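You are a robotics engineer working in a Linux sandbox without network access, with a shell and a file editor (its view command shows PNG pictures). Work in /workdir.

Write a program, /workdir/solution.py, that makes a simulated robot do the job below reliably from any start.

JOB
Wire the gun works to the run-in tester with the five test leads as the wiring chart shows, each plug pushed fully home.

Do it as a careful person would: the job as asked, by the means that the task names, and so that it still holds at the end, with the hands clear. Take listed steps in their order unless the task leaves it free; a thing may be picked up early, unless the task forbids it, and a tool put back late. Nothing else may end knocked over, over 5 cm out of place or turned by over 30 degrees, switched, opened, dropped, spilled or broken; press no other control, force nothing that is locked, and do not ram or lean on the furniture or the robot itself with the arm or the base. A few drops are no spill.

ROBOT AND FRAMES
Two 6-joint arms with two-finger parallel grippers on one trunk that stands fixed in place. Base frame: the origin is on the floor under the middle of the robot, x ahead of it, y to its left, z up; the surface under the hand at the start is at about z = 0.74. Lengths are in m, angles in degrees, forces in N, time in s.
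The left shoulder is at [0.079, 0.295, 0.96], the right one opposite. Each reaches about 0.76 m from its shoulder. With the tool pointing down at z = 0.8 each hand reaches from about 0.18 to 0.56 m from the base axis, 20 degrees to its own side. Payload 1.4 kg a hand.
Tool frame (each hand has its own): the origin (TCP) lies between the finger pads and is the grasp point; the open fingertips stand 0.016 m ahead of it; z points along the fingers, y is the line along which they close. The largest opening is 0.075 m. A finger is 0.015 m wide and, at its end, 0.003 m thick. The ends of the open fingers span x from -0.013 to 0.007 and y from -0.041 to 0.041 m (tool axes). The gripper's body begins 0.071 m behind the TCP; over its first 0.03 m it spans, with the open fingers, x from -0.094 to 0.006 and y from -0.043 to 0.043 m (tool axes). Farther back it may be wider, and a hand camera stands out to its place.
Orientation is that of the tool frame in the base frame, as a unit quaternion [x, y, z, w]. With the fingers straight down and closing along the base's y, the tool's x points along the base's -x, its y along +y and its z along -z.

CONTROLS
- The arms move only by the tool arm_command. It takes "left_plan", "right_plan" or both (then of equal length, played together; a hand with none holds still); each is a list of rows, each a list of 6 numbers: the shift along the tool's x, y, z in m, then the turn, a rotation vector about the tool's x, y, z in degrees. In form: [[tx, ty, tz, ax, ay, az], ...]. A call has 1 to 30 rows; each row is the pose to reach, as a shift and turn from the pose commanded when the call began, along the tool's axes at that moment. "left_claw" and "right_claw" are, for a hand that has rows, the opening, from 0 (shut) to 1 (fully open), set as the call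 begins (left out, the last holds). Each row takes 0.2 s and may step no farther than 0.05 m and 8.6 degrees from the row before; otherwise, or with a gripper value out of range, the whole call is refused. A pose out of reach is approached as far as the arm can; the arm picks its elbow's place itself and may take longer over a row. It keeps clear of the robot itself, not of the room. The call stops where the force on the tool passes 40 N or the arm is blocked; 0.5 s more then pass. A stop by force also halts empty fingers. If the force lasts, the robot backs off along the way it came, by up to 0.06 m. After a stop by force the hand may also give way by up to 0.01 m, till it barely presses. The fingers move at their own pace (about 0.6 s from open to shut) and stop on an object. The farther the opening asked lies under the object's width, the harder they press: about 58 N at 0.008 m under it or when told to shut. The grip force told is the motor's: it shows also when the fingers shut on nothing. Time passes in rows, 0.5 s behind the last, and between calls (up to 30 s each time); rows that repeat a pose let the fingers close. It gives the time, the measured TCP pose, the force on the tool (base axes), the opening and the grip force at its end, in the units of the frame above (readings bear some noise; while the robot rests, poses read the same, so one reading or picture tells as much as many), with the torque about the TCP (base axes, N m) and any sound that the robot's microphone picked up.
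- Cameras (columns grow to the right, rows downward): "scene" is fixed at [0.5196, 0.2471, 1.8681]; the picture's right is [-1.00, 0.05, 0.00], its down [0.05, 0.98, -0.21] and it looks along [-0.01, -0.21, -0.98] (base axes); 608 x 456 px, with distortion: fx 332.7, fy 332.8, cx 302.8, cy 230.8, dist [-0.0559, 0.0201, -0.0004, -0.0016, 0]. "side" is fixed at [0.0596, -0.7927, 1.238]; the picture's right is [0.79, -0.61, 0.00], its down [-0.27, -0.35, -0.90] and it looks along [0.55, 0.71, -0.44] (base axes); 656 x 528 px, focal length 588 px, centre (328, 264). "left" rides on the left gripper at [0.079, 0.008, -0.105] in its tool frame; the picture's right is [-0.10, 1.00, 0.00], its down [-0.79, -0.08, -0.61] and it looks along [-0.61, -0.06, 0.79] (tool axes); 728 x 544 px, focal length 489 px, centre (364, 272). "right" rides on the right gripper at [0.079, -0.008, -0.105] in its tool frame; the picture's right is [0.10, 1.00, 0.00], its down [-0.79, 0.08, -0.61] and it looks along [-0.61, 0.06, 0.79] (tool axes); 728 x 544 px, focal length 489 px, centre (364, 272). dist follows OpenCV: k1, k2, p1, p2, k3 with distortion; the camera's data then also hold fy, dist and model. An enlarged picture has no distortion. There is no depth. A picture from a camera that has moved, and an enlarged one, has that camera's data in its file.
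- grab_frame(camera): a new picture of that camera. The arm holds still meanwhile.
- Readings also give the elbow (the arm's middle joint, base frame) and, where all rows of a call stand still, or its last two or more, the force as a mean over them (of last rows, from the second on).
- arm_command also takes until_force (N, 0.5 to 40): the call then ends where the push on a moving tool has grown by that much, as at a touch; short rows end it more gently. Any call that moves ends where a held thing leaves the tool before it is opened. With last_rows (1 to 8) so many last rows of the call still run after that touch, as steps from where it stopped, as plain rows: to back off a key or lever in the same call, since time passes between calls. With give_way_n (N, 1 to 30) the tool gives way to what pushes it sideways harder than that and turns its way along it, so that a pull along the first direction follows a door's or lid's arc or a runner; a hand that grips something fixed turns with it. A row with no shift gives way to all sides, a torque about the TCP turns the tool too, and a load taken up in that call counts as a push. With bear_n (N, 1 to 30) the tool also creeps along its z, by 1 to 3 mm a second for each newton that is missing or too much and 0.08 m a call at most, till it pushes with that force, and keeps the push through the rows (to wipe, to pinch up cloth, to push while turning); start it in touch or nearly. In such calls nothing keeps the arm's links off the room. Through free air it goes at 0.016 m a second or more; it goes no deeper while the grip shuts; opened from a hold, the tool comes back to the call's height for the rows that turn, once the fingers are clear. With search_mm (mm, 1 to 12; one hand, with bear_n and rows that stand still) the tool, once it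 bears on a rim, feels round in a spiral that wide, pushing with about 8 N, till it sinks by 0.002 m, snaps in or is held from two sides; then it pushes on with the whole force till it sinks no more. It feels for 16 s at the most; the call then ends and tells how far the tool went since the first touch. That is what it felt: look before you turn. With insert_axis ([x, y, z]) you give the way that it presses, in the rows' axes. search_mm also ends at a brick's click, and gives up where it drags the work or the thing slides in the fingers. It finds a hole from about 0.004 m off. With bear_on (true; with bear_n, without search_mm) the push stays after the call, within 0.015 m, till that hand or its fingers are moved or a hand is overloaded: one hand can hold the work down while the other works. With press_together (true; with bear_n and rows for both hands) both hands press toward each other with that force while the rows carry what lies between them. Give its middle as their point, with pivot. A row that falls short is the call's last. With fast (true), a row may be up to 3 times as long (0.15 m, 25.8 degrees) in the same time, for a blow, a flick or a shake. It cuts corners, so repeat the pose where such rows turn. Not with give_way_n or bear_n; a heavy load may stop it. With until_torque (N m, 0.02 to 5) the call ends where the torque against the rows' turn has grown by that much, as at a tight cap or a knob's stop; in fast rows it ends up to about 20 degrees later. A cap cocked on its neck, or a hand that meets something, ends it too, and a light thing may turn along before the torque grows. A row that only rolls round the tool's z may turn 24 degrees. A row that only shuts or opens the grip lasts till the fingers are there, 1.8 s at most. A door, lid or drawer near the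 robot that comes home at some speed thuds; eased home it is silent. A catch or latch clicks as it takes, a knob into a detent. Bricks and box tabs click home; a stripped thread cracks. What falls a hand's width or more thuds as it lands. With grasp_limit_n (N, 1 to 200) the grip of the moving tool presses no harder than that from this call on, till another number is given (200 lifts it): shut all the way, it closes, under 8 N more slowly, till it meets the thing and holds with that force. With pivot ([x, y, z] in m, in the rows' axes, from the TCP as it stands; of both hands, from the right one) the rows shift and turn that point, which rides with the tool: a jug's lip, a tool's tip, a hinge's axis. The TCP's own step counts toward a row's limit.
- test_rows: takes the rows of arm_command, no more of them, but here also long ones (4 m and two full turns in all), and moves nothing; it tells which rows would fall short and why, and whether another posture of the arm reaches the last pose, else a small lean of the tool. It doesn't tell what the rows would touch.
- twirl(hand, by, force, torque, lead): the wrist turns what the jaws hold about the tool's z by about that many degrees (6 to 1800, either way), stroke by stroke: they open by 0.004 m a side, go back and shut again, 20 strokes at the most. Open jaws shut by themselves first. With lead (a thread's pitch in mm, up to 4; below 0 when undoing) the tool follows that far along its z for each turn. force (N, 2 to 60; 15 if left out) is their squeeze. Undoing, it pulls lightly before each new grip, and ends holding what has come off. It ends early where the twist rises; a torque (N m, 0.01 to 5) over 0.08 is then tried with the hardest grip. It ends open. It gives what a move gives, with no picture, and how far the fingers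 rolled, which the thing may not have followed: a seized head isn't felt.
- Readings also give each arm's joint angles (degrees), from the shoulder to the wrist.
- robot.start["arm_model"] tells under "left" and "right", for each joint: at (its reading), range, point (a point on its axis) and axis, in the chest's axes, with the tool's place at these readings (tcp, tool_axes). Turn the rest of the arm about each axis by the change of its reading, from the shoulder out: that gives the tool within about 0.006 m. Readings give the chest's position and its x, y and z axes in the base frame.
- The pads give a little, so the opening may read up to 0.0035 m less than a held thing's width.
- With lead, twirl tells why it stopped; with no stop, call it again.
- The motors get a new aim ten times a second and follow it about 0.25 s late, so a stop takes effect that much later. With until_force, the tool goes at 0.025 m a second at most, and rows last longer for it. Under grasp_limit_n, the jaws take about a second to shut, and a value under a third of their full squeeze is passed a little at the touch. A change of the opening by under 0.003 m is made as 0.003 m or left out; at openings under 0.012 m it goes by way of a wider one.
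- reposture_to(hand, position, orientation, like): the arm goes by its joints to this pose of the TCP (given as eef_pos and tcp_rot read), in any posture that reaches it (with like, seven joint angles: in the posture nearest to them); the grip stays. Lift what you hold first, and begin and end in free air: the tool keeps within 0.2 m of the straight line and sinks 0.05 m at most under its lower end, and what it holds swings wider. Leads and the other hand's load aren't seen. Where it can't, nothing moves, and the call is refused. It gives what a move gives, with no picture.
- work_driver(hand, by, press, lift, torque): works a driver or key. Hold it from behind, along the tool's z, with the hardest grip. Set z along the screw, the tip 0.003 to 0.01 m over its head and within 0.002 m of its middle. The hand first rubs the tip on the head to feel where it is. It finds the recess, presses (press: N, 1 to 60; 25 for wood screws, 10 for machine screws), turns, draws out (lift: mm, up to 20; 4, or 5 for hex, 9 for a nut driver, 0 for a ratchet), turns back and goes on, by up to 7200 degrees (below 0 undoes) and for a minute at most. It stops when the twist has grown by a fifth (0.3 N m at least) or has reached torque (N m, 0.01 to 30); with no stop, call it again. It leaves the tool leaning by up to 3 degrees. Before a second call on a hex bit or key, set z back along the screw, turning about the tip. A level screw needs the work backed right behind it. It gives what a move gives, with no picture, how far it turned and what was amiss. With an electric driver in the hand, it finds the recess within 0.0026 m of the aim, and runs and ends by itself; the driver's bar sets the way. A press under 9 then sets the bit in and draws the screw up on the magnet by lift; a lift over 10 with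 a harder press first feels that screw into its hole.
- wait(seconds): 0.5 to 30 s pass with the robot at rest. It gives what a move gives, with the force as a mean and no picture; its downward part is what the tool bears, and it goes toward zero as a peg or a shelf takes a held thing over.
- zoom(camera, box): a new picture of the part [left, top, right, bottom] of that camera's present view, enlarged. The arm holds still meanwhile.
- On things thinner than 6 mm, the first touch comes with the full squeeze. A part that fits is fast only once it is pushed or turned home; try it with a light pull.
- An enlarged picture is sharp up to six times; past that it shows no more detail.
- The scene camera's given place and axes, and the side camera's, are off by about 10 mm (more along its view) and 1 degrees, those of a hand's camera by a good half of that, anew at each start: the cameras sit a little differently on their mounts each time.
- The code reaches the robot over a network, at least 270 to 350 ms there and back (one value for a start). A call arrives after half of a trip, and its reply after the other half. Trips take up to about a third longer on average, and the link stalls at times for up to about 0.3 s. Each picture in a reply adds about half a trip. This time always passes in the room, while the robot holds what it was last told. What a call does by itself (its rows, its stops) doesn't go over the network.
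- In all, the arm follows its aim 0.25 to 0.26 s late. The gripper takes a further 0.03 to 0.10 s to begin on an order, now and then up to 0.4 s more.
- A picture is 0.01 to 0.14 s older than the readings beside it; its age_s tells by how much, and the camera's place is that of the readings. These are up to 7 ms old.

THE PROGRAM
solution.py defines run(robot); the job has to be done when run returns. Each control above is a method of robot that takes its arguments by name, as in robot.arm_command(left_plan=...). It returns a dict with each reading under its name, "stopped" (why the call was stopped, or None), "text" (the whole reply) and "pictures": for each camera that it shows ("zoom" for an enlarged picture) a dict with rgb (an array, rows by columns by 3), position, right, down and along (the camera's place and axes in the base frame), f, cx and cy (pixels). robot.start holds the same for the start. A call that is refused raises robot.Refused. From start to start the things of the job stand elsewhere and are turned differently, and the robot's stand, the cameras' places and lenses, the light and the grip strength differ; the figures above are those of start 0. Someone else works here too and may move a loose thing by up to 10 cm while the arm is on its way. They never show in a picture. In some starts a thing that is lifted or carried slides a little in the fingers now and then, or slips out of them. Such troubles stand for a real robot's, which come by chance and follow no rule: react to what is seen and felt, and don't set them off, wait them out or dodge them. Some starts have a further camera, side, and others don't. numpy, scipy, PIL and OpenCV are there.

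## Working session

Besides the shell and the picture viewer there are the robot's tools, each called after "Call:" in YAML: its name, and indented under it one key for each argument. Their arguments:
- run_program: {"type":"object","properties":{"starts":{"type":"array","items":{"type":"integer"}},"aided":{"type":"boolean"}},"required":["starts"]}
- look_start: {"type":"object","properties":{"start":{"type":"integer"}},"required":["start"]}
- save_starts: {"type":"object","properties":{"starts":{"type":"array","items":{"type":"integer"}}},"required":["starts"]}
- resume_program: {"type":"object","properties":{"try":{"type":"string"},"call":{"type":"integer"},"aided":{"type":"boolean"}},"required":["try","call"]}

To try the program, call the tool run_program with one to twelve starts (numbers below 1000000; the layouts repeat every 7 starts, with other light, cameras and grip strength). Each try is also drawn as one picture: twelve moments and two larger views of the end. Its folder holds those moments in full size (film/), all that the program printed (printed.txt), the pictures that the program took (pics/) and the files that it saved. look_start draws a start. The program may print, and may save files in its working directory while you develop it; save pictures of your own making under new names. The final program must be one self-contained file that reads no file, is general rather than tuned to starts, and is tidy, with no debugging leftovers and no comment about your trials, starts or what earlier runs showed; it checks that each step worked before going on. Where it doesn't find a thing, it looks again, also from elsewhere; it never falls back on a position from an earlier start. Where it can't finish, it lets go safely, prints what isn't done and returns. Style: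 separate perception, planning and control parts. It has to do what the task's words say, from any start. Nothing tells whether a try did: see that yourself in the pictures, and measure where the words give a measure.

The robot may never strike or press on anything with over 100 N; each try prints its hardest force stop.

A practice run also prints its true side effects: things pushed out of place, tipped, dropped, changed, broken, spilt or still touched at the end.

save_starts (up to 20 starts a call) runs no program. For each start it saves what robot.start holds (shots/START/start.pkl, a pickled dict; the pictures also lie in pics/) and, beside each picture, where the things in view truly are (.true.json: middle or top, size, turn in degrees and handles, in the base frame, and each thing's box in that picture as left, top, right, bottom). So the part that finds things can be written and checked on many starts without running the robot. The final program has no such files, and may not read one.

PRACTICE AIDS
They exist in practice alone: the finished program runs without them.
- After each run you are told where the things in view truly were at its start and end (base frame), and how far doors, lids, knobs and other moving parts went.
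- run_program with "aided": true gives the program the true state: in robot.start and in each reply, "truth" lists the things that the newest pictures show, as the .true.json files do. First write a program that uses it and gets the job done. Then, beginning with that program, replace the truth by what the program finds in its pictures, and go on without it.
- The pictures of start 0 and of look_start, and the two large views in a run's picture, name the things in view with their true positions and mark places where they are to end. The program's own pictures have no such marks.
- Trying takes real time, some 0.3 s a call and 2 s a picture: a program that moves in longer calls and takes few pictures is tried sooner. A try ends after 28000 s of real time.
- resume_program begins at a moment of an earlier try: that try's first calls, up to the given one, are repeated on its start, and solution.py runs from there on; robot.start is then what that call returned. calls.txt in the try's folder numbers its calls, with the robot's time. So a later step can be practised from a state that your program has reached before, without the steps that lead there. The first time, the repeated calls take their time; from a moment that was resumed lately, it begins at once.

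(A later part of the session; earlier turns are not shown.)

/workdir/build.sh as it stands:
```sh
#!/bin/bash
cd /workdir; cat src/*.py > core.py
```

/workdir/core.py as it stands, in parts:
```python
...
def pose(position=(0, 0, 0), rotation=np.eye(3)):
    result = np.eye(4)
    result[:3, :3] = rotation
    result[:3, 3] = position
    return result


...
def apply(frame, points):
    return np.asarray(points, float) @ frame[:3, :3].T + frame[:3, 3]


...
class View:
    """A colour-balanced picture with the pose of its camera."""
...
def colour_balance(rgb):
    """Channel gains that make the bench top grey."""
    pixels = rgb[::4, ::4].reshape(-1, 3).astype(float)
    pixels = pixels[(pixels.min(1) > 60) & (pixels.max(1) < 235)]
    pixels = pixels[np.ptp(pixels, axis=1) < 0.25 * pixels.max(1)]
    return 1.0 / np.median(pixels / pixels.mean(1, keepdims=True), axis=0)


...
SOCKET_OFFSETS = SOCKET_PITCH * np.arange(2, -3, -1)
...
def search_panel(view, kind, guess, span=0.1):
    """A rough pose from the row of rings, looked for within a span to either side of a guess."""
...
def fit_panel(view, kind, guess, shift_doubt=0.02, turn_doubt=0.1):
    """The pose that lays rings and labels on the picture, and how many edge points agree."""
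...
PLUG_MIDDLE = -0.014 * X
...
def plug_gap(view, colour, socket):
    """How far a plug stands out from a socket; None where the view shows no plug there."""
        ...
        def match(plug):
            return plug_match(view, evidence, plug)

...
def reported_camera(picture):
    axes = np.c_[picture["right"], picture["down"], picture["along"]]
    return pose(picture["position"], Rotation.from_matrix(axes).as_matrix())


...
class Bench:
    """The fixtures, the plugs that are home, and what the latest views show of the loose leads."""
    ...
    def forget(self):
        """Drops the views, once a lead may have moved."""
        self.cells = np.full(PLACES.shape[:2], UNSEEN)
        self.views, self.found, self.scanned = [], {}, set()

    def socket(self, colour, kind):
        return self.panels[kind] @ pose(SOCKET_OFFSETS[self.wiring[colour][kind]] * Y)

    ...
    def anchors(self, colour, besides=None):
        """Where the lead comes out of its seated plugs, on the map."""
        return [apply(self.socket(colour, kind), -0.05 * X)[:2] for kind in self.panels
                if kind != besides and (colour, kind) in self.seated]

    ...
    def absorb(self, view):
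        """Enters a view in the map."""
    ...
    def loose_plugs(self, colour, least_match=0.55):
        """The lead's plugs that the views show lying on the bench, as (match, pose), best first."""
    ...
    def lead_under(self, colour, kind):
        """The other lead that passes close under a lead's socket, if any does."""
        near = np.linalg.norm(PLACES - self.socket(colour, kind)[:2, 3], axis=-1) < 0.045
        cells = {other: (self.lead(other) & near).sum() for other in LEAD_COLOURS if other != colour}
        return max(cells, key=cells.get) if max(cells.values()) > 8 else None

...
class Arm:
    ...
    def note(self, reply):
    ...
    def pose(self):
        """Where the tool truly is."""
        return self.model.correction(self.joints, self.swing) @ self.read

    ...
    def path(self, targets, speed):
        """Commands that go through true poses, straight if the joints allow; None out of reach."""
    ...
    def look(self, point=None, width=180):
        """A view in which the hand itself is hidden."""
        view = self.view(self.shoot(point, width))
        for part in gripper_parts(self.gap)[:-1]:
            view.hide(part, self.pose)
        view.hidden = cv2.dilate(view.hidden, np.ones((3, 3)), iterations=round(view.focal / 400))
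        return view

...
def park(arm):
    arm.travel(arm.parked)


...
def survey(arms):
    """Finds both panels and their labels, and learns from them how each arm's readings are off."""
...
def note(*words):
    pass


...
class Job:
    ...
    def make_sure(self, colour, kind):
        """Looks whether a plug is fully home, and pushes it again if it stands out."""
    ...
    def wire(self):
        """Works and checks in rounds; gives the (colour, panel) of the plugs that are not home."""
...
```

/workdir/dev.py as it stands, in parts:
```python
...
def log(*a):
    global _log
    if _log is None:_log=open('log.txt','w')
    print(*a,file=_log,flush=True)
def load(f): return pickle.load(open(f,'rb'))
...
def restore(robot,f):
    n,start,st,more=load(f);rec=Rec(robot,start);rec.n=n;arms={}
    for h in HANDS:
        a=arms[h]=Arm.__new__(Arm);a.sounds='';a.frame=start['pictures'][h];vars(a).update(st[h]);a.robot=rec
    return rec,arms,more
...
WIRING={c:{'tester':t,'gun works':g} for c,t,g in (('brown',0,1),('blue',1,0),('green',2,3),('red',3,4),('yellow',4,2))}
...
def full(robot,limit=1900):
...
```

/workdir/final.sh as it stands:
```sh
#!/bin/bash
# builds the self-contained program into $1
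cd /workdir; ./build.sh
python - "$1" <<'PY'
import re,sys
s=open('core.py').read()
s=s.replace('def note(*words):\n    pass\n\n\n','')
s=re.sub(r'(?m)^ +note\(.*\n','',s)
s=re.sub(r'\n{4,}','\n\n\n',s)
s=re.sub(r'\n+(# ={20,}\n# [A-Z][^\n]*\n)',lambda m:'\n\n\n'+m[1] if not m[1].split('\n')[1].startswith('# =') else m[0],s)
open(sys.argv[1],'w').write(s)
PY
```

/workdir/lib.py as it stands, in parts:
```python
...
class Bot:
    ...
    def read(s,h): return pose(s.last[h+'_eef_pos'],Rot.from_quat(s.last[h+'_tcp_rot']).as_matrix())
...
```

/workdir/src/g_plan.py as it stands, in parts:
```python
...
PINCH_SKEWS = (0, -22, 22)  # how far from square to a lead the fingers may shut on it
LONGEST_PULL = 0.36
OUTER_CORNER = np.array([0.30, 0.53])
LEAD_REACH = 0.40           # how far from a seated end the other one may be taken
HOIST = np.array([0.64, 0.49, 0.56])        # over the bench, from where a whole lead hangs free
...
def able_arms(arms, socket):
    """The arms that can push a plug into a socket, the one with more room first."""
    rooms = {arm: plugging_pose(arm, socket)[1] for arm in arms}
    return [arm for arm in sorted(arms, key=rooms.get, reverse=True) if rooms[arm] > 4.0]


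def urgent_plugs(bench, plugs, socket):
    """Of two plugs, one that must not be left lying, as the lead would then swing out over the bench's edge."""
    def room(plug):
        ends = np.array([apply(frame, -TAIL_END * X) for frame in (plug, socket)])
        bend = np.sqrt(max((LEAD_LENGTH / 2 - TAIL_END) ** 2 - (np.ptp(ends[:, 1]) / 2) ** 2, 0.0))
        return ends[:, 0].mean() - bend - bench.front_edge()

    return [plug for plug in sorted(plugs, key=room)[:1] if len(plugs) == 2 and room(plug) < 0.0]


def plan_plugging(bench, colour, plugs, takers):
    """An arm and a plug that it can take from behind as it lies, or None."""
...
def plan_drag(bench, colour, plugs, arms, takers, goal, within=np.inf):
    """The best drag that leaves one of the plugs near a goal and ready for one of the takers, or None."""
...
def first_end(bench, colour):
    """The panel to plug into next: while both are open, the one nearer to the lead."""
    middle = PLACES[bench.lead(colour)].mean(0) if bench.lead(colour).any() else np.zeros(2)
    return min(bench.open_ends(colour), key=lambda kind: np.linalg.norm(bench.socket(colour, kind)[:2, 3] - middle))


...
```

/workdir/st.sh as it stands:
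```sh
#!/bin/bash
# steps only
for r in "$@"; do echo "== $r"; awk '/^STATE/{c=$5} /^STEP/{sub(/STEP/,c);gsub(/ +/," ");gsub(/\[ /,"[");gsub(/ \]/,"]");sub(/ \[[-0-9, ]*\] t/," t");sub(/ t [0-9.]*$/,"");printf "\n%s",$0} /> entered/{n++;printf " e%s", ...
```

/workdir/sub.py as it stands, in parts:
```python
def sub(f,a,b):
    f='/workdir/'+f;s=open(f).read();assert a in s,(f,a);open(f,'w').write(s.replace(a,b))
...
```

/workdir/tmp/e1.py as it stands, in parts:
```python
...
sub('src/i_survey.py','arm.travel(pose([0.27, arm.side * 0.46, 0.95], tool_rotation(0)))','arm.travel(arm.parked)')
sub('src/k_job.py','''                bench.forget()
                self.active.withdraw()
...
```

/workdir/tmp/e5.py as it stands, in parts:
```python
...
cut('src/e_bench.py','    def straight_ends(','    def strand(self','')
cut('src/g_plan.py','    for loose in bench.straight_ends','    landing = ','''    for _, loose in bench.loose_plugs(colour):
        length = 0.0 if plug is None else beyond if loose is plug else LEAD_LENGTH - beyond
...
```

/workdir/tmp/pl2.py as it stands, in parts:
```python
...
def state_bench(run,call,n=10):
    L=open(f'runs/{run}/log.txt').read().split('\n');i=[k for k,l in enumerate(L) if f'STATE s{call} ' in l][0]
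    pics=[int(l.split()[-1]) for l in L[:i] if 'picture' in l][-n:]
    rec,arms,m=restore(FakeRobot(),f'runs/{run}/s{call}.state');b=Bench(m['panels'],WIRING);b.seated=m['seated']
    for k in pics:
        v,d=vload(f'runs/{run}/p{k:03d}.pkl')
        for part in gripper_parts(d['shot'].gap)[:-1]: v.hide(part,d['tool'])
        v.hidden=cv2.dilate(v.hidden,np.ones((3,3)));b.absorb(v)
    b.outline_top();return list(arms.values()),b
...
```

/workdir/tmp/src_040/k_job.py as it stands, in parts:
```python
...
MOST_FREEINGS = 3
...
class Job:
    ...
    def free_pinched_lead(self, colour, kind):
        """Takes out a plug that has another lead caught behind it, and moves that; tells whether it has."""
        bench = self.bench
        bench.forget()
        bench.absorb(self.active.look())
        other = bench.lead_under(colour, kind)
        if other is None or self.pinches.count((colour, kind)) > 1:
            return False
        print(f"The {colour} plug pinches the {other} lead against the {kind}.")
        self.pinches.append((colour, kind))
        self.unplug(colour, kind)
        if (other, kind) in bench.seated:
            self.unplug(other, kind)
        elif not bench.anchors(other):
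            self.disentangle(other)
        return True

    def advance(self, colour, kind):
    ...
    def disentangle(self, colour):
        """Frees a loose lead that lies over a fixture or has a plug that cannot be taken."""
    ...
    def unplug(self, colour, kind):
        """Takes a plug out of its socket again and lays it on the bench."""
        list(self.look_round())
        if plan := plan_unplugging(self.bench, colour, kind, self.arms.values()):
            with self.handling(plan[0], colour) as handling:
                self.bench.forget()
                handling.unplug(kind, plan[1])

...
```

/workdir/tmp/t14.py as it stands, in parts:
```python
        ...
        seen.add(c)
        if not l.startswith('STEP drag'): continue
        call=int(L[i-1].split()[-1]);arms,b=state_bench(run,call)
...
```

View /workdir/tmp/a.png

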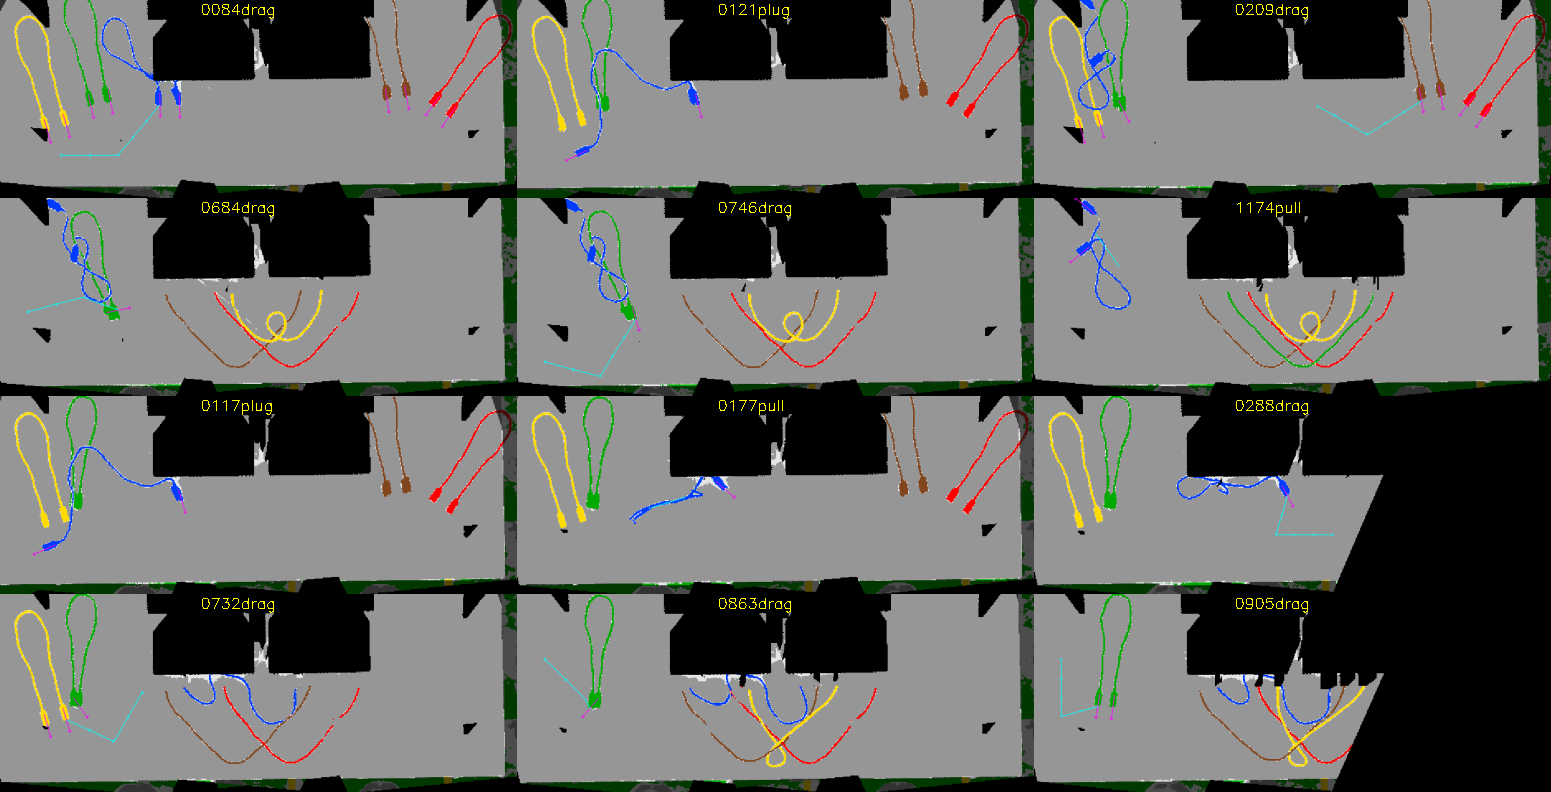

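```bash
cd /workdir; python - <<'EOF'
from sub import *
f='src/g_plan.py'
sub(f,'''    """Of two plugs, one that must not be left lying, as the lead would then swing out over the bench's edge."""
    def room(plug):
''','''    """Of two plugs, one that must not be left lying while the other goes into the socket.

    It would be out of reach under that one, or its lead would swing out over the bench's edge.
    """
    def distance(plug):
        return np.linalg.norm(apply(plug, PLUG_MIDDLE)[:2] - socket[:2, 3])

    def room(plug):
''')
sub(f,'''    return [plug for plug in sorted(plugs, key=room)[:1] if len(plugs) == 2 and room(plug) < 0.0]
''','''    if len(plugs) < 2:
        return []
    nearest, tightest = min(plugs, key=distance), min(plugs, key=room)
    return [nearest] if distance(nearest) < UNDER_SOCKET else [tightest] if room(tightest) < 0.0 else []
''')
sub(f,'''LONGEST_PULL = 0.36
''','''LONGEST_PULL = 0.36
UNDER_SOCKET = 0.09
''')
f='src/k_job.py'
sub(f,'''        """Takes out a plug that has another lead caught behind it, and moves that; tells whether it has."""
        bench = self.bench
        bench.forget()
        bench.absorb(self.active.look())
        other = bench.lead_under(colour, kind)
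        if other is None or self.pinches.count((colour, kind)) > 1:
            return False
        print(f"The {colour} plug pinches the {other} lead against the {kind}.")
        self.pinches.append((colour, kind))
        self.unplug(colour, kind)
        if (other, kind) in bench.seated:
            self.unplug(other, kind)
        elif not bench.anchors(other):
            self.disentangle(other)
        return True
''','''        """Takes out a plug that has a lead caught behind it, and moves that lead; tells whether it has."""
        if self.pinches.count((colour, kind)) == MOST_FREEINGS:
            return False
        self.pinches.append((colour, kind))
        bench = self.bench
        bench.forget()
        bench.absorb(self.active.look())
        caught = bench.lead_under(colour, kind) or colour
        print(f"Taking the {colour} plug out of the {kind}, as the {caught} lead seems to be caught behind it.")
        self.unplug(colour, kind)
        if (caught, kind) in bench.seated:
            self.unplug(caught, kind)
        elif not bench.anchors(caught):
            self.disentangle(caught)
        return True
''')
EOF
./build.sh; cat > tmp/t16.py <<'EOF'
import sys,glob,json;sys.path.insert(0,'/workdir/tmp')
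from pl2 import *
part=int(sys.argv[1])
if part==0:
    G=[]
    for f in glob.glob('runs/0[34][0789]_start1*/log.txt'):
        for l in open(f):
            m=re.match(r'\s+> gap 0 (\S+) (\S+) \[\s*(\S+)',l)
            if m and float(m[1])>.3 and float(m[2])>.2: G.append((-float(m[3]),f.split('/')[1][-3:]))
    g=np.array([x for x,_ in G]);print('gaps',len(g),np.percentile(g,[50,90,99]).round(1),'over 1:',[x for x in G if x[0]>1.0])
    P='runs/041_start155/pics/';pan=load('runs/040_start148/survey.state')[3]['panels']['tester']
    def V(n):
        d=json.load(open(P+n+'.json'));d['rgb']=cv2.imread(P+n+'.png')[:,:,::-1];return d
    for a,z in (('1118_left','1119_zoom'),('1132_left','1133_zoom'),('1147_left','1148_zoom'),('1269_left','1270_zoom'),('1531_left','1532_zoom')):
        A,Zz=V(a),V(z);bal=colour_balance(A['rgb']);v=View(A,reported_camera(A),bal)
        r=search_panel(v,'tester',pan,0.03);r=pan if r is None else r
        p,n=fit_panel(v,'tester',fit_panel(v,'tester',r)[0]);gap=plug_gap(View(Zz,reported_camera(Zz),bal),'blue',p@pose(SOCKET_OFFSETS[1]*Y))
        print(z,n,gap and round(gap*1e3,1))
for f in sorted(glob.glob('runs/040_*/log.txt')+glob.glob('runs/039_*/log.txt'))[part::2]:
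    run=f.split('/')[1];L=open(f).read().split('\n')
    for i,l in enumerate(L):
        if l.startswith(('STEP drag','STEP plug_in')):
            call=int(L[i-1].split()[-1]);c=l.split()[2];m=load(f'runs/{run}/s{call}.state')[3]
            if any(cc==c for cc,_ in m['seated']) or not any('picture' in x for x in L[i-3:i]) or sum('picture' in x for x in L[i-12:i])<4: continue
            arms,b=state_bench(run,call);plugs=[p for _,p in b.loose_plugs(c)]
            if len(plugs)<2: continue
            kind=first_end(b,c);so=b.socket(c,kind);d=min(np.linalg.norm(apply(p,PLUG_MIDDLE)[:2]-so[:2,3]) for p in plugs)
            if d<0.12:
                u=urgent_plugs(b,plugs,so);tk=able_arms(arms,so);pl=plan_plugging(b,c,u,tk) or plan_drag(b,c,u,arms,tk,so[:3,3])
                print(run[-3:],call,re.sub(r'\s+',' ',l)[5:45],'d',round(d,3),'urgent',[p[:2,3].round(2) for p in u],pl and (len(pl),pl[-1][-1][:2,3].round(2) if len(pl)>2 else 'IN'),flush=True)
EOF
export OMP_NUM_THREADS=1; (timeout 570 python tmp/t16.py 0 > tmp/o0.txt 2>&1 & timeout 570 python tmp/t16.py 1 > tmp/o1.txt 2>&1; wait); cat tmp/o0.txt tmp/o1.txt
```

```text
gaps 837 [-0.2  0.4  1.5] over 1: [(2.0, '117'), (1.6, '117'), (1.8, '117'), (3.6, '117'), (1.4, '117'), (1.1, '117'), (1.4, '138'), (1.7, '138'), (1.5, '138'), (1.5, '138'), (3.5, '131'), (1.1, '119'), (5.9, '130'), (1.5, '130'), (5.9, '129'), (1.4, '129'), (1.4, '115')]
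1119_zoom 0 None
1133_zoom 0 None
1148_zoom 0 None
1270_zoom 0 None
1532_zoom 21 None
127 80 drag blue left [0.4117 0.239 ] -178 True d 0.052 urgent [array([0.41, 0.19])] (4, array([0.41, 0.  ]))
127 117 plug_in blue left [0.2914 0.4989] 117 te d 0.052 urgent [array([0.41, 0.19])] (4, array([ 0.39, -0.04]))
127 267 drag brown left [ 0.4108 -0.1461] 106 Tr d 0.083 urgent [array([ 0.41, -0.15])] (4, array([ 0.31, -0.04]))
129 352 drag green left [0.3701 0.0615] -103 Tru d 0.108 urgent [array([0.37, 0.06])] (4, array([ 0.39, -0.02]))
131 80 drag blue left [0.4002 0.3016] 156 True  d 0.097 urgent [] None
131 248 drag brown left [ 0.3856 -0.1311] 121 Tr d 0.089 urgent [array([ 0.39, -0.13])] (4, array([0.31, 0.  ]))
131 277 drag brown left [ 0.3334 -0.0387] 129 Tr d 0.09 urgent [array([ 0.39, -0.13])] (4, array([ 0.27, -0.04]))
133 469 drag red right [ 0.3779 -0.1647] 123 Fal d 0.107 urgent [array([ 0.38, -0.16])] (4, array([ 0.29, -0.08]))
137 131 drag blue left [0.3618 0.1006] -124 True d 0.12 urgent [array([0.36, 0.1 ])] (4, array([ 0.39, -0.04]))
137 156 drag blue left [ 0.3903 -0.0401] -117 Tr d 0.12 urgent [array([0.36, 0.1 ])] (4, array([ 0.33, -0.04]))
137 181 plug_in blue left [ 0.3362 -0.1405] -113 d 0.088 urgent [array([ 0.39, -0.03])] (4, array([ 0.39, -0.1 ]))
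137 327 drag brown left [ 0.3503 -0.0779] 120 Tr d 0.118 urgent [array([ 0.35, -0.08])] (4, array([0.29, 0.  ]))
139 82 drag blue left [0.3985 0.1754] 179 True  d 0.06 urgent [array([0.4 , 0.18])] (4, array([ 0.39, -0.04]))
139 243 drag red right [ 0.3533 -0.3419] -174 Tr d 0.111 urgent [array([ 0.35, -0.29])] (4, array([ 0.29, -0.04]))
139 279 drag red right [ 0.3523 -0.2915] -171 Tr d 0.111 urgent [array([ 0.35, -0.29])] (4, array([ 0.29, -0.04]))
141 80 drag blue left [0.4118 0.2389] -178 True d 0.052 urgent [array([0.41, 0.19])] (4, array([0.41, 0.  ]))
141 117 plug_in blue left [0.2935 0.5182] 113 te d 0.052 urgent [array([0.41, 0.19])] (4, array([ 0.39, -0.04]))
141 411 drag brown left [ 0.4089 -0.1403] 105 Tr d 0.081 urgent [array([ 0.41, -0.14])] (4, array([ 0.29, -0.04]))
141 554 drag red right [ 0.3933 -0.2042] 122 Fal d 0.082 urgent [array([ 0.39, -0.2 ])] (4, array([ 0.31, -0.08]))
143 357 drag green left [0.3697 0.0628] -105 Tru d 0.108 urgent [array([0.37, 0.06])] (4, array([ 0.39, -0.02]))
145 80 drag blue left [0.4011 0.3006] 155 True  d 0.097 urgent [] None
145 262 drag brown right [ 0.3867 -0.3402] 151 T d 0.097 urgent [array([ 0.39, -0.15])] (4, array([ 0.27, -0.04]))
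145 287 drag brown right [ 0.3471 -0.1128] 123 T d 0.097 urgent [array([ 0.39, -0.15])] (4, array([0.35, 0.12]))
145 306 drag brown left [ 0.3456 -0.114 ] 121 Tr d 0.105 urgent [array([ 0.35, -0.11])] (4, array([ 0.27, -0.04]))
145 328 drag brown left [ 0.3658 -0.1444] 129 Tr d 0.105 urgent [array([ 0.34, -0.12])] (4, array([ 0.27, -0.06]))
147 338 drag green left [0.2586 0.3392] -170 Tru d 0.106 urgent [array([0.26, 0.34])] (4, array([0.35, 0.06]))
147 363 drag green left [0.3532 0.0573] -104 Tru d 0.106 urgent [array([0.35, 0.06])] (4, array([ 0.39, -0.02]))
147 388 drag green left [0.3907 0.0391] -109 Tru d 0.106 urgent [array([0.39, 0.04])] (4, array([ 0.31, -0.12]))
147 414 plug_in green left [ 0.3154 -0.1452] -12 d 0.107 urgent [array([0.39, 0.04])] (4, array([0.35, 0.44]))
126 446 drag green left [0.3549 0.0737] -111 Fal d 0.118 urgent [array([0.35, 0.07])] (4, array([0.41, 0.  ]))
130 227 drag brown left [ 0.3509 -0.0817] 120 Tr d 0.117 urgent [array([ 0.35, -0.08])] (4, array([0.29, 0.  ]))
132 80 drag blue left [0.3989 0.1751] 180 True  d 0.06 urgent [array([0.4 , 0.18])] (4, array([ 0.39, -0.04]))
132 242 drag red right [ 0.3529 -0.3425] -173 Tr d 0.117 urgent [array([ 0.35, -0.29])] (4, array([ 0.39, -0.12]))
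132 278 drag red right [ 0.3434 -0.2587] 147 Tru d 0.115 urgent [array([ 0.34, -0.26])] (4, array([ 0.33, -0.12]))
136 344 drag green left [0.3722 0.0602] -105 Tru d 0.106 urgent [array([0.37, 0.06])] (4, array([ 0.39, -0.02]))
138 97 drag blue left [0.4017 0.3002] 155 True  d 0.097 urgent [array([0.38, 0.26])] (4, array([0.39, 0.  ]))
140 347 drag red right [ 0.3733 -0.1796] 130 Fal d 0.102 urgent [array([ 0.37, -0.18])] (4, array([ 0.27, -0.06]))
140 755 drag yellow left [ 0.327 -0.1235] -87 Fa d 0.089 urgent [array([ 0.39, -0.02])] (4, array([ 0.27, -0.12]))
144 509 drag red right [ 0.3668 -0.256 ] 138 Tru d 0.099 urgent [array([ 0.37, -0.26])] (4, array([ 0.29, -0.06]))
146 84 drag blue left [0.3993 0.2232] 179 True  d 0.062 urgent [array([0.4 , 0.17])] (4, array([ 0.39, -0.02]))
146 123 plug_in blue left [0.2909 0.519 ] 115 te d 0.061 urgent [array([0.4 , 0.17])] (4, array([ 0.39, -0.02]))
146 237 drag red right [ 0.3536 -0.343 ] -173 Tr d 0.111 urgent [array([ 0.35, -0.29])] (4, array([ 0.35, -0.08]))
146 274 drag red right [ 0.3534 -0.2909] -172 Tr d 0.11 urgent [array([ 0.35, -0.29])] (4, array([ 0.35, -0.08]))
148 84 drag blue left [0.4121 0.2387] -178 True d 0.052 urgent [array([0.41, 0.19])] (4, array([0.41, 0.  ]))
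148 121 plug_in blue left [0.2897 0.4819] 117 te d 0.052 urgent [array([0.41, 0.19])] (4, array([ 0.39, -0.04]))
148 366 drag red right [ 0.4018 -0.203 ] 121 Fal d 0.074 urgent [array([ 0.4, -0.2])] (4, array([ 0.31, -0.08]))
```

```bash
cd /workdir; python - <<'EOF'
import glob
R='runs/041_start155/'
pics=sorted((f.split('/')[-1][:-4] for f in glob.glob(R+'pics/*.png')),key=lambda s:int(s.split('_')[0]));pics=[p for p in pics if not p.startswith('000')]
calls=[l.split() for l in open(R+'calls.txt') if l.split()[-1] in('grab_frame','zoom')]
print(len(pics),len(calls))
for p,c in zip(pics,calls):
    if 1080<=int(p.split('_')[0])<=1150: print(p,c[0],c[-1],end=' | ')
EOF
cat > solution.py <<'EOF'
import sys;sys.path.insert(0,"/workdir")
from dev import *
def run(robot): full(robot,0)
EOF
```

```text
555 555
1080_left 1015 grab_frame | 1082_zoom 1017 zoom | 1086_zoom 1021 zoom | 1088_zoom 1023 zoom | 1091_left 1026 grab_frame | 1093_left 1028 grab_frame | 1094_zoom 1029 zoom | 1107_zoom 1042 zoom | 1108_left 1043 grab_frame | 1115_left 1049 grab_frame | 1116_zoom 1050 zoom | 1118_left 1052 grab_frame | 1119_zoom 1053 zoom | 1121_left 1055 grab_frame | 1132_left 1066 grab_frame | 1133_zoom 1067 zoom | 1134_left 1068 grab_frame | 1136_left 1070 grab_frame | 1147_left 1081 grab_frame | 1148_zoom 1082 zoom | 1150_left 1084 grab_frame | 
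```

Call:
run_program:
  starts: [155]

```text
start 155: the program ran to its end; ended at 141 s after 80 calls; force stops 0; side effects: none; picture: runs/042_start155/film.png
truly, at the start (base frame, m): brown test lead middle [0.588, -0.315, 0.743]; brown plug middle [0.441, -0.362, 0.747], turned 45.0 degrees; brown plug middle [0.433, -0.315, 0.747], turned 49.0 degrees; blue test lead middle [0.534, 0.293, 0.743]; blue plug middle [0.43, 0.186, 0.747], turned -42.0 degrees; blue plug middle [0.429, 0.234, 0.747], turned -5.0 degrees; green test lead middle [0.581, 0.413, 0.743]; green plug middle [0.438, 0.356, 0.747], turned 50.0 degrees; green plug middle [0.427, 0.403, 0.747], turned 54.0 degrees; red test lead middle [0.526, -0.542, 0.743]; red plug middle [0.389, -0.473, 0.747], turned 33.0 degrees; red plug middle [0.417, -0.434, 0.747], turned -72.0 degrees; yellow test lead middle [0.522, 0.527, 0.743]; yellow plug middle [0.381, 0.464, 0.747], turned 15.0 degrees; yellow plug middle [0.368, 0.51, 0.747], turned -47.0 degrees
truly, at the end (base frame, m): brown test lead middle [0.588, -0.315, 0.743]; brown plug middle [0.441, -0.362, 0.747], turned 45.0 degrees; brown plug middle [0.433, -0.315, 0.747], turned 49.0 degrees; blue test lead middle [0.534, 0.293, 0.743]; blue plug middle [0.43, 0.186, 0.747], turned -42.0 degrees; blue plug middle [0.429, 0.234, 0.747], turned -5.0 degrees; green test lead middle [0.581, 0.413, 0.743]; green plug middle [0.438, 0.356, 0.747], turned 50.0 degrees; green plug middle [0.427, 0.403, 0.747], turned 54.0 degrees; red test lead middle [0.526, -0.542, 0.743]; red plug middle [0.389, -0.473, 0.747], turned 33.0 degrees; red plug middle [0.417, -0.434, 0.747], turned -72.0 degrees; yellow test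 lead middle [0.522, 0.527, 0.743]; yellow plug middle [0.381, 0.464, 0.747], turned 15.0 degrees; yellow plug middle [0.368, 0.51, 0.747], turned -47.0 degrees
```

```bash
cd /workdir; ls runs/042_start155/*.state; sed -n 1051p runs/041_start155/calls.txt; cat > solution.py <<'EOF'
import sys;sys.path.insert(0,"/workdir")
from dev import *
def run(robot):
    try:
        rec,arms,m=restore(robot,'/workdir/runs/042_start155/survey.state');rec.n=1051;rec.limit=1700
        for a in arms.values():
            a.note(robot.start);a.commanded=a.read
        b=Bench(m['panels'],WIRING);b.seated={(c,k) for c in WIRING for k in b.panels}-{('blue','gun works')}
        job=Job(arms,b);job.active=arms['left']
        log('SURE',job.make_sure('blue','tester'));log('END',job.wire());park(job.active)
    except BaseException: log(traceback.format_exc())
EOF
```

```text
runs/042_start155/s80.state
runs/042_start155/survey.state
1051 1974.5 s arm_command
```

Call:
resume_program:
  try: "041_start155"
  call: 1051

```text
start 155: the program ran to its end; ended at 2361 s after 212 calls; force stops 0; side effects: none; picture: runs/043_start155/film.png
truly, at the start (base frame, m): brown test lead middle [0.588, -0.315, 0.743]; brown plug middle [0.441, -0.362, 0.747], turned 45.0 degrees; brown plug middle [0.433, -0.315, 0.747], turned 49.0 degrees; blue test lead middle [0.534, 0.293, 0.743]; blue plug middle [0.43, 0.186, 0.747], turned -42.0 degrees; blue plug middle [0.429, 0.234, 0.747], turned -5.0 degrees; green test lead middle [0.581, 0.413, 0.743]; green plug middle [0.438, 0.356, 0.747], turned 50.0 degrees; green plug middle [0.427, 0.403, 0.747], turned 54.0 degrees; red test lead middle [0.526, -0.542, 0.743]; red plug middle [0.389, -0.473, 0.747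], turned 33.0 degrees; red plug middle [0.417, -0.434, 0.747], turned -72.0 degrees; yellow test lead middle [0.522, 0.527, 0.743]; yellow plug middle [0.381, 0.464, 0.747], turned 15.0 degrees; yellow plug middle [0.368, 0.51, 0.747], turned -47.0 degrees
truly, at the end (base frame, m): brown test lead middle [0.34, 0.048, 0.752]; brown plug middle [0.467, 0.213, 0.776], turned 89.0 degrees; brown plug middle [0.467, -0.111, 0.776], turned -43.0 degrees; blue test lead middle [0.389, 0.074, 0.765]; blue plug middle [0.467, -0.067, 0.776], turned -143.0 degrees; blue plug middle [0.467, 0.169, 0.776], turned -90.0 degrees; green test lead middle [0.358, -0.023, 0.76]; green plug middle [0.467, 0.125, 0.776], turned 3.0 degrees; green plug middle [0.467, -0.199, 0.776], turned -90.0 degrees; red test lead middle [0.34, -0.084, 0.753]; red plug middle [0.467, 0.081, 0.776], turned -68.0 degrees; red plug middle [0.467, -0.243, 0.776], turned 41.0 degrees; yellow test lead middle [0.366, -0.005, 0.758]; yellow plug middle [0.467, -0.155, 0.776], turned -91.0 degrees; yellow plug middle [0.467, 0.037, 0.776], turned -71.0 degrees
Taking the blue plug out of the tester, as the blue lead seems to be caught behind it.
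```

```bash
cd /workdir; df -h . | tail -1; ./st.sh 043_start155 | cut -c1-220; grep -E "> gap|SURE|^END|Traceback" runs/043_start155/log.txt | head -4 | cut -c1-90; ./final.sh solution.py; cp -r src tmp/src_044; python -m py_compile solution.py && echo compiled; awk 'length>120{print FNR": "length}' solution.py; grep -nE "open\(|pickle|sys\.|import os|/workdir|imwrite|imread|^ +note\(" solution.py; diff tmp/solution_041.py solution.py
```

```text
/dev/vda        252G   48G   34G  59% /
== 043_start155
 g-2.6 P15 P18 P21 P25 g-2.6 <Taking the blue plug out of the tester, as the blue lead seems to be caught behind it.> P0 P0!
1128 pull blue L [.60 .46] 154 r33 -> [.46 .46]
1163 IN blue L [.39 .53] 126 tester P8 e11.3 P15! g-0.1
1204 IN blue L [.57 .36] -7 gun P8 e11.2 P15! g-0.8 g0.2 g0. g0. g-0.5 g-0. g-0.8 g0.2 g0.2 g0.2 g-0.
END []
    > gap 0 0.93 0.84 [-2.6 -0.2  0.1 -4.9  1.2  0.9]
    > gap 0 0.93 0.84 [-2.6  0.1  0.4  1.5  1.5  0.6]
SURE False
    > gap 0 0.93 0.82 [-0.1  0.1  0.2 -2.8  0.3 -0.2]
compiled
1098a1099
> UNDER_SOCKET = 0.09
1156c1157,1163
<     """Of two plugs, one that must not be left lying, as the lead would then swing out over the bench's edge."""
---
>     """Of two plugs, one that must not be left lying while the other goes into the socket.
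> 
>     It would be out of reach under that one, or its lead would swing out over the bench's edge.
>     """
>     def distance(plug):
>         return np.linalg.norm(apply(plug, PLUG_MIDDLE)[:2] - socket[:2, 3])
> 
1162c1169,1172
<     return [plug for plug in sorted(plugs, key=room)[:1] if len(plugs) == 2 and room(plug) < 0.0]
---
>     if len(plugs) < 2:
>         return []
>     nearest, tightest = min(plugs, key=distance), min(plugs, key=room)
>     return [nearest] if distance(nearest) < UNDER_SOCKET else [tightest] if room(tightest) < 0.0 else []
2143c2153,2156
<         """Takes out a plug that has another lead caught behind it, and moves that; tells whether it has."""
---
>         """Takes out a plug that has a lead caught behind it, and moves that lead; tells whether it has."""
>         if self.pinches.count((colour, kind)) == MOST_FREEINGS:
>             return False
>         self.pinches.append((colour, kind))
2147,2151c2160,2161
<         other = bench.lead_under(colour, kind)
<         if other is None or self.pinches.count((colour, kind)) > 1:
<             return False
<         print(f"The {colour} plug pinches the {other} lead against the {kind}.")
<         self.pinches.append((colour, kind))
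---
>         caught = bench.lead_under(colour, kind) or colour
>         print(f"Taking the {colour} plug out of the {kind}, as the {caught} lead seems to be caught behind it.")
2153,2156c2163,2166
<         if (other, kind) in bench.seated:
<             self.unplug(other, kind)
<         elif not bench.anchors(other):
<             self.disentangle(other)
---
>         if (caught, kind) in bench.seated:
>             self.unplug(caught, kind)
>         elif not bench.anchors(caught):
>             self.disentangle(caught)
```

```bash
cd /workdir && wc -l solution.py && python3 -m py_compile solution.py && echo ok && diff <(cat tmp/solution_041.py) solution.py; grep -nE "open\(|pickle|imwrite|truth|np\.save|np\.load" solution.py | head
```

```text
2293 solution.py
ok
1098a1099
> UNDER_SOCKET = 0.09
1156c1157,1163
<     """Of two plugs, one that must not be left lying, as the lead would then swing out over the bench's edge."""
---
>     """Of two plugs, one that must not be left lying while the other goes into the socket.
> 
>     It would be out of reach under that one, or its lead would swing out over the bench's edge.
>     """
>     def distance(plug):
>         return np.linalg.norm(apply(plug, PLUG_MIDDLE)[:2] - socket[:2, 3])
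> 
1162c1169,1172
<     return [plug for plug in sorted(plugs, key=room)[:1] if len(plugs) == 2 and room(plug) < 0.0]
---
>     if len(plugs) < 2:
>         return []
>     nearest, tightest = min(plugs, key=distance), min(plugs, key=room)
>     return [nearest] if distance(nearest) < UNDER_SOCKET else [tightest] if room(tightest) < 0.0 else []
2143c2153,2156
<         """Takes out a plug that has another lead caught behind it, and moves that; tells whether it has."""
---
>         """Takes out a plug that has a lead caught behind it, and moves that lead; tells whether it has."""
>         if self.pinches.count((colour, kind)) == MOST_FREEINGS:
>             return False
>         self.pinches.append((colour, kind))
2147,2151c2160,2161
<         other = bench.lead_under(colour, kind)
<         if other is None or self.pinches.count((colour, kind)) > 1:
<             return False
<         print(f"The {colour} plug pinches the {other} lead against the {kind}.")
<         self.pinches.append((colour, kind))
---
>         caught = bench.lead_under(colour, kind) or colour
>         print(f"Taking the {colour} plug out of the {kind}, as the {caught} lead seems to be caught behind it.")
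2153,2156c2163,2166
<         if (other, kind) in bench.seated:
<             self.unplug(other, kind)
<         elif not bench.anchors(other):
<             self.disentangle(other)
---
>         if (caught, kind) in bench.seated:
>             self.unplug(caught, kind)
>         elif not bench.anchors(caught):
>             self.disentangle(caught)
695:    """The difference between an arm's readings and the truth: joint offsets, sag, camera mount."""
```

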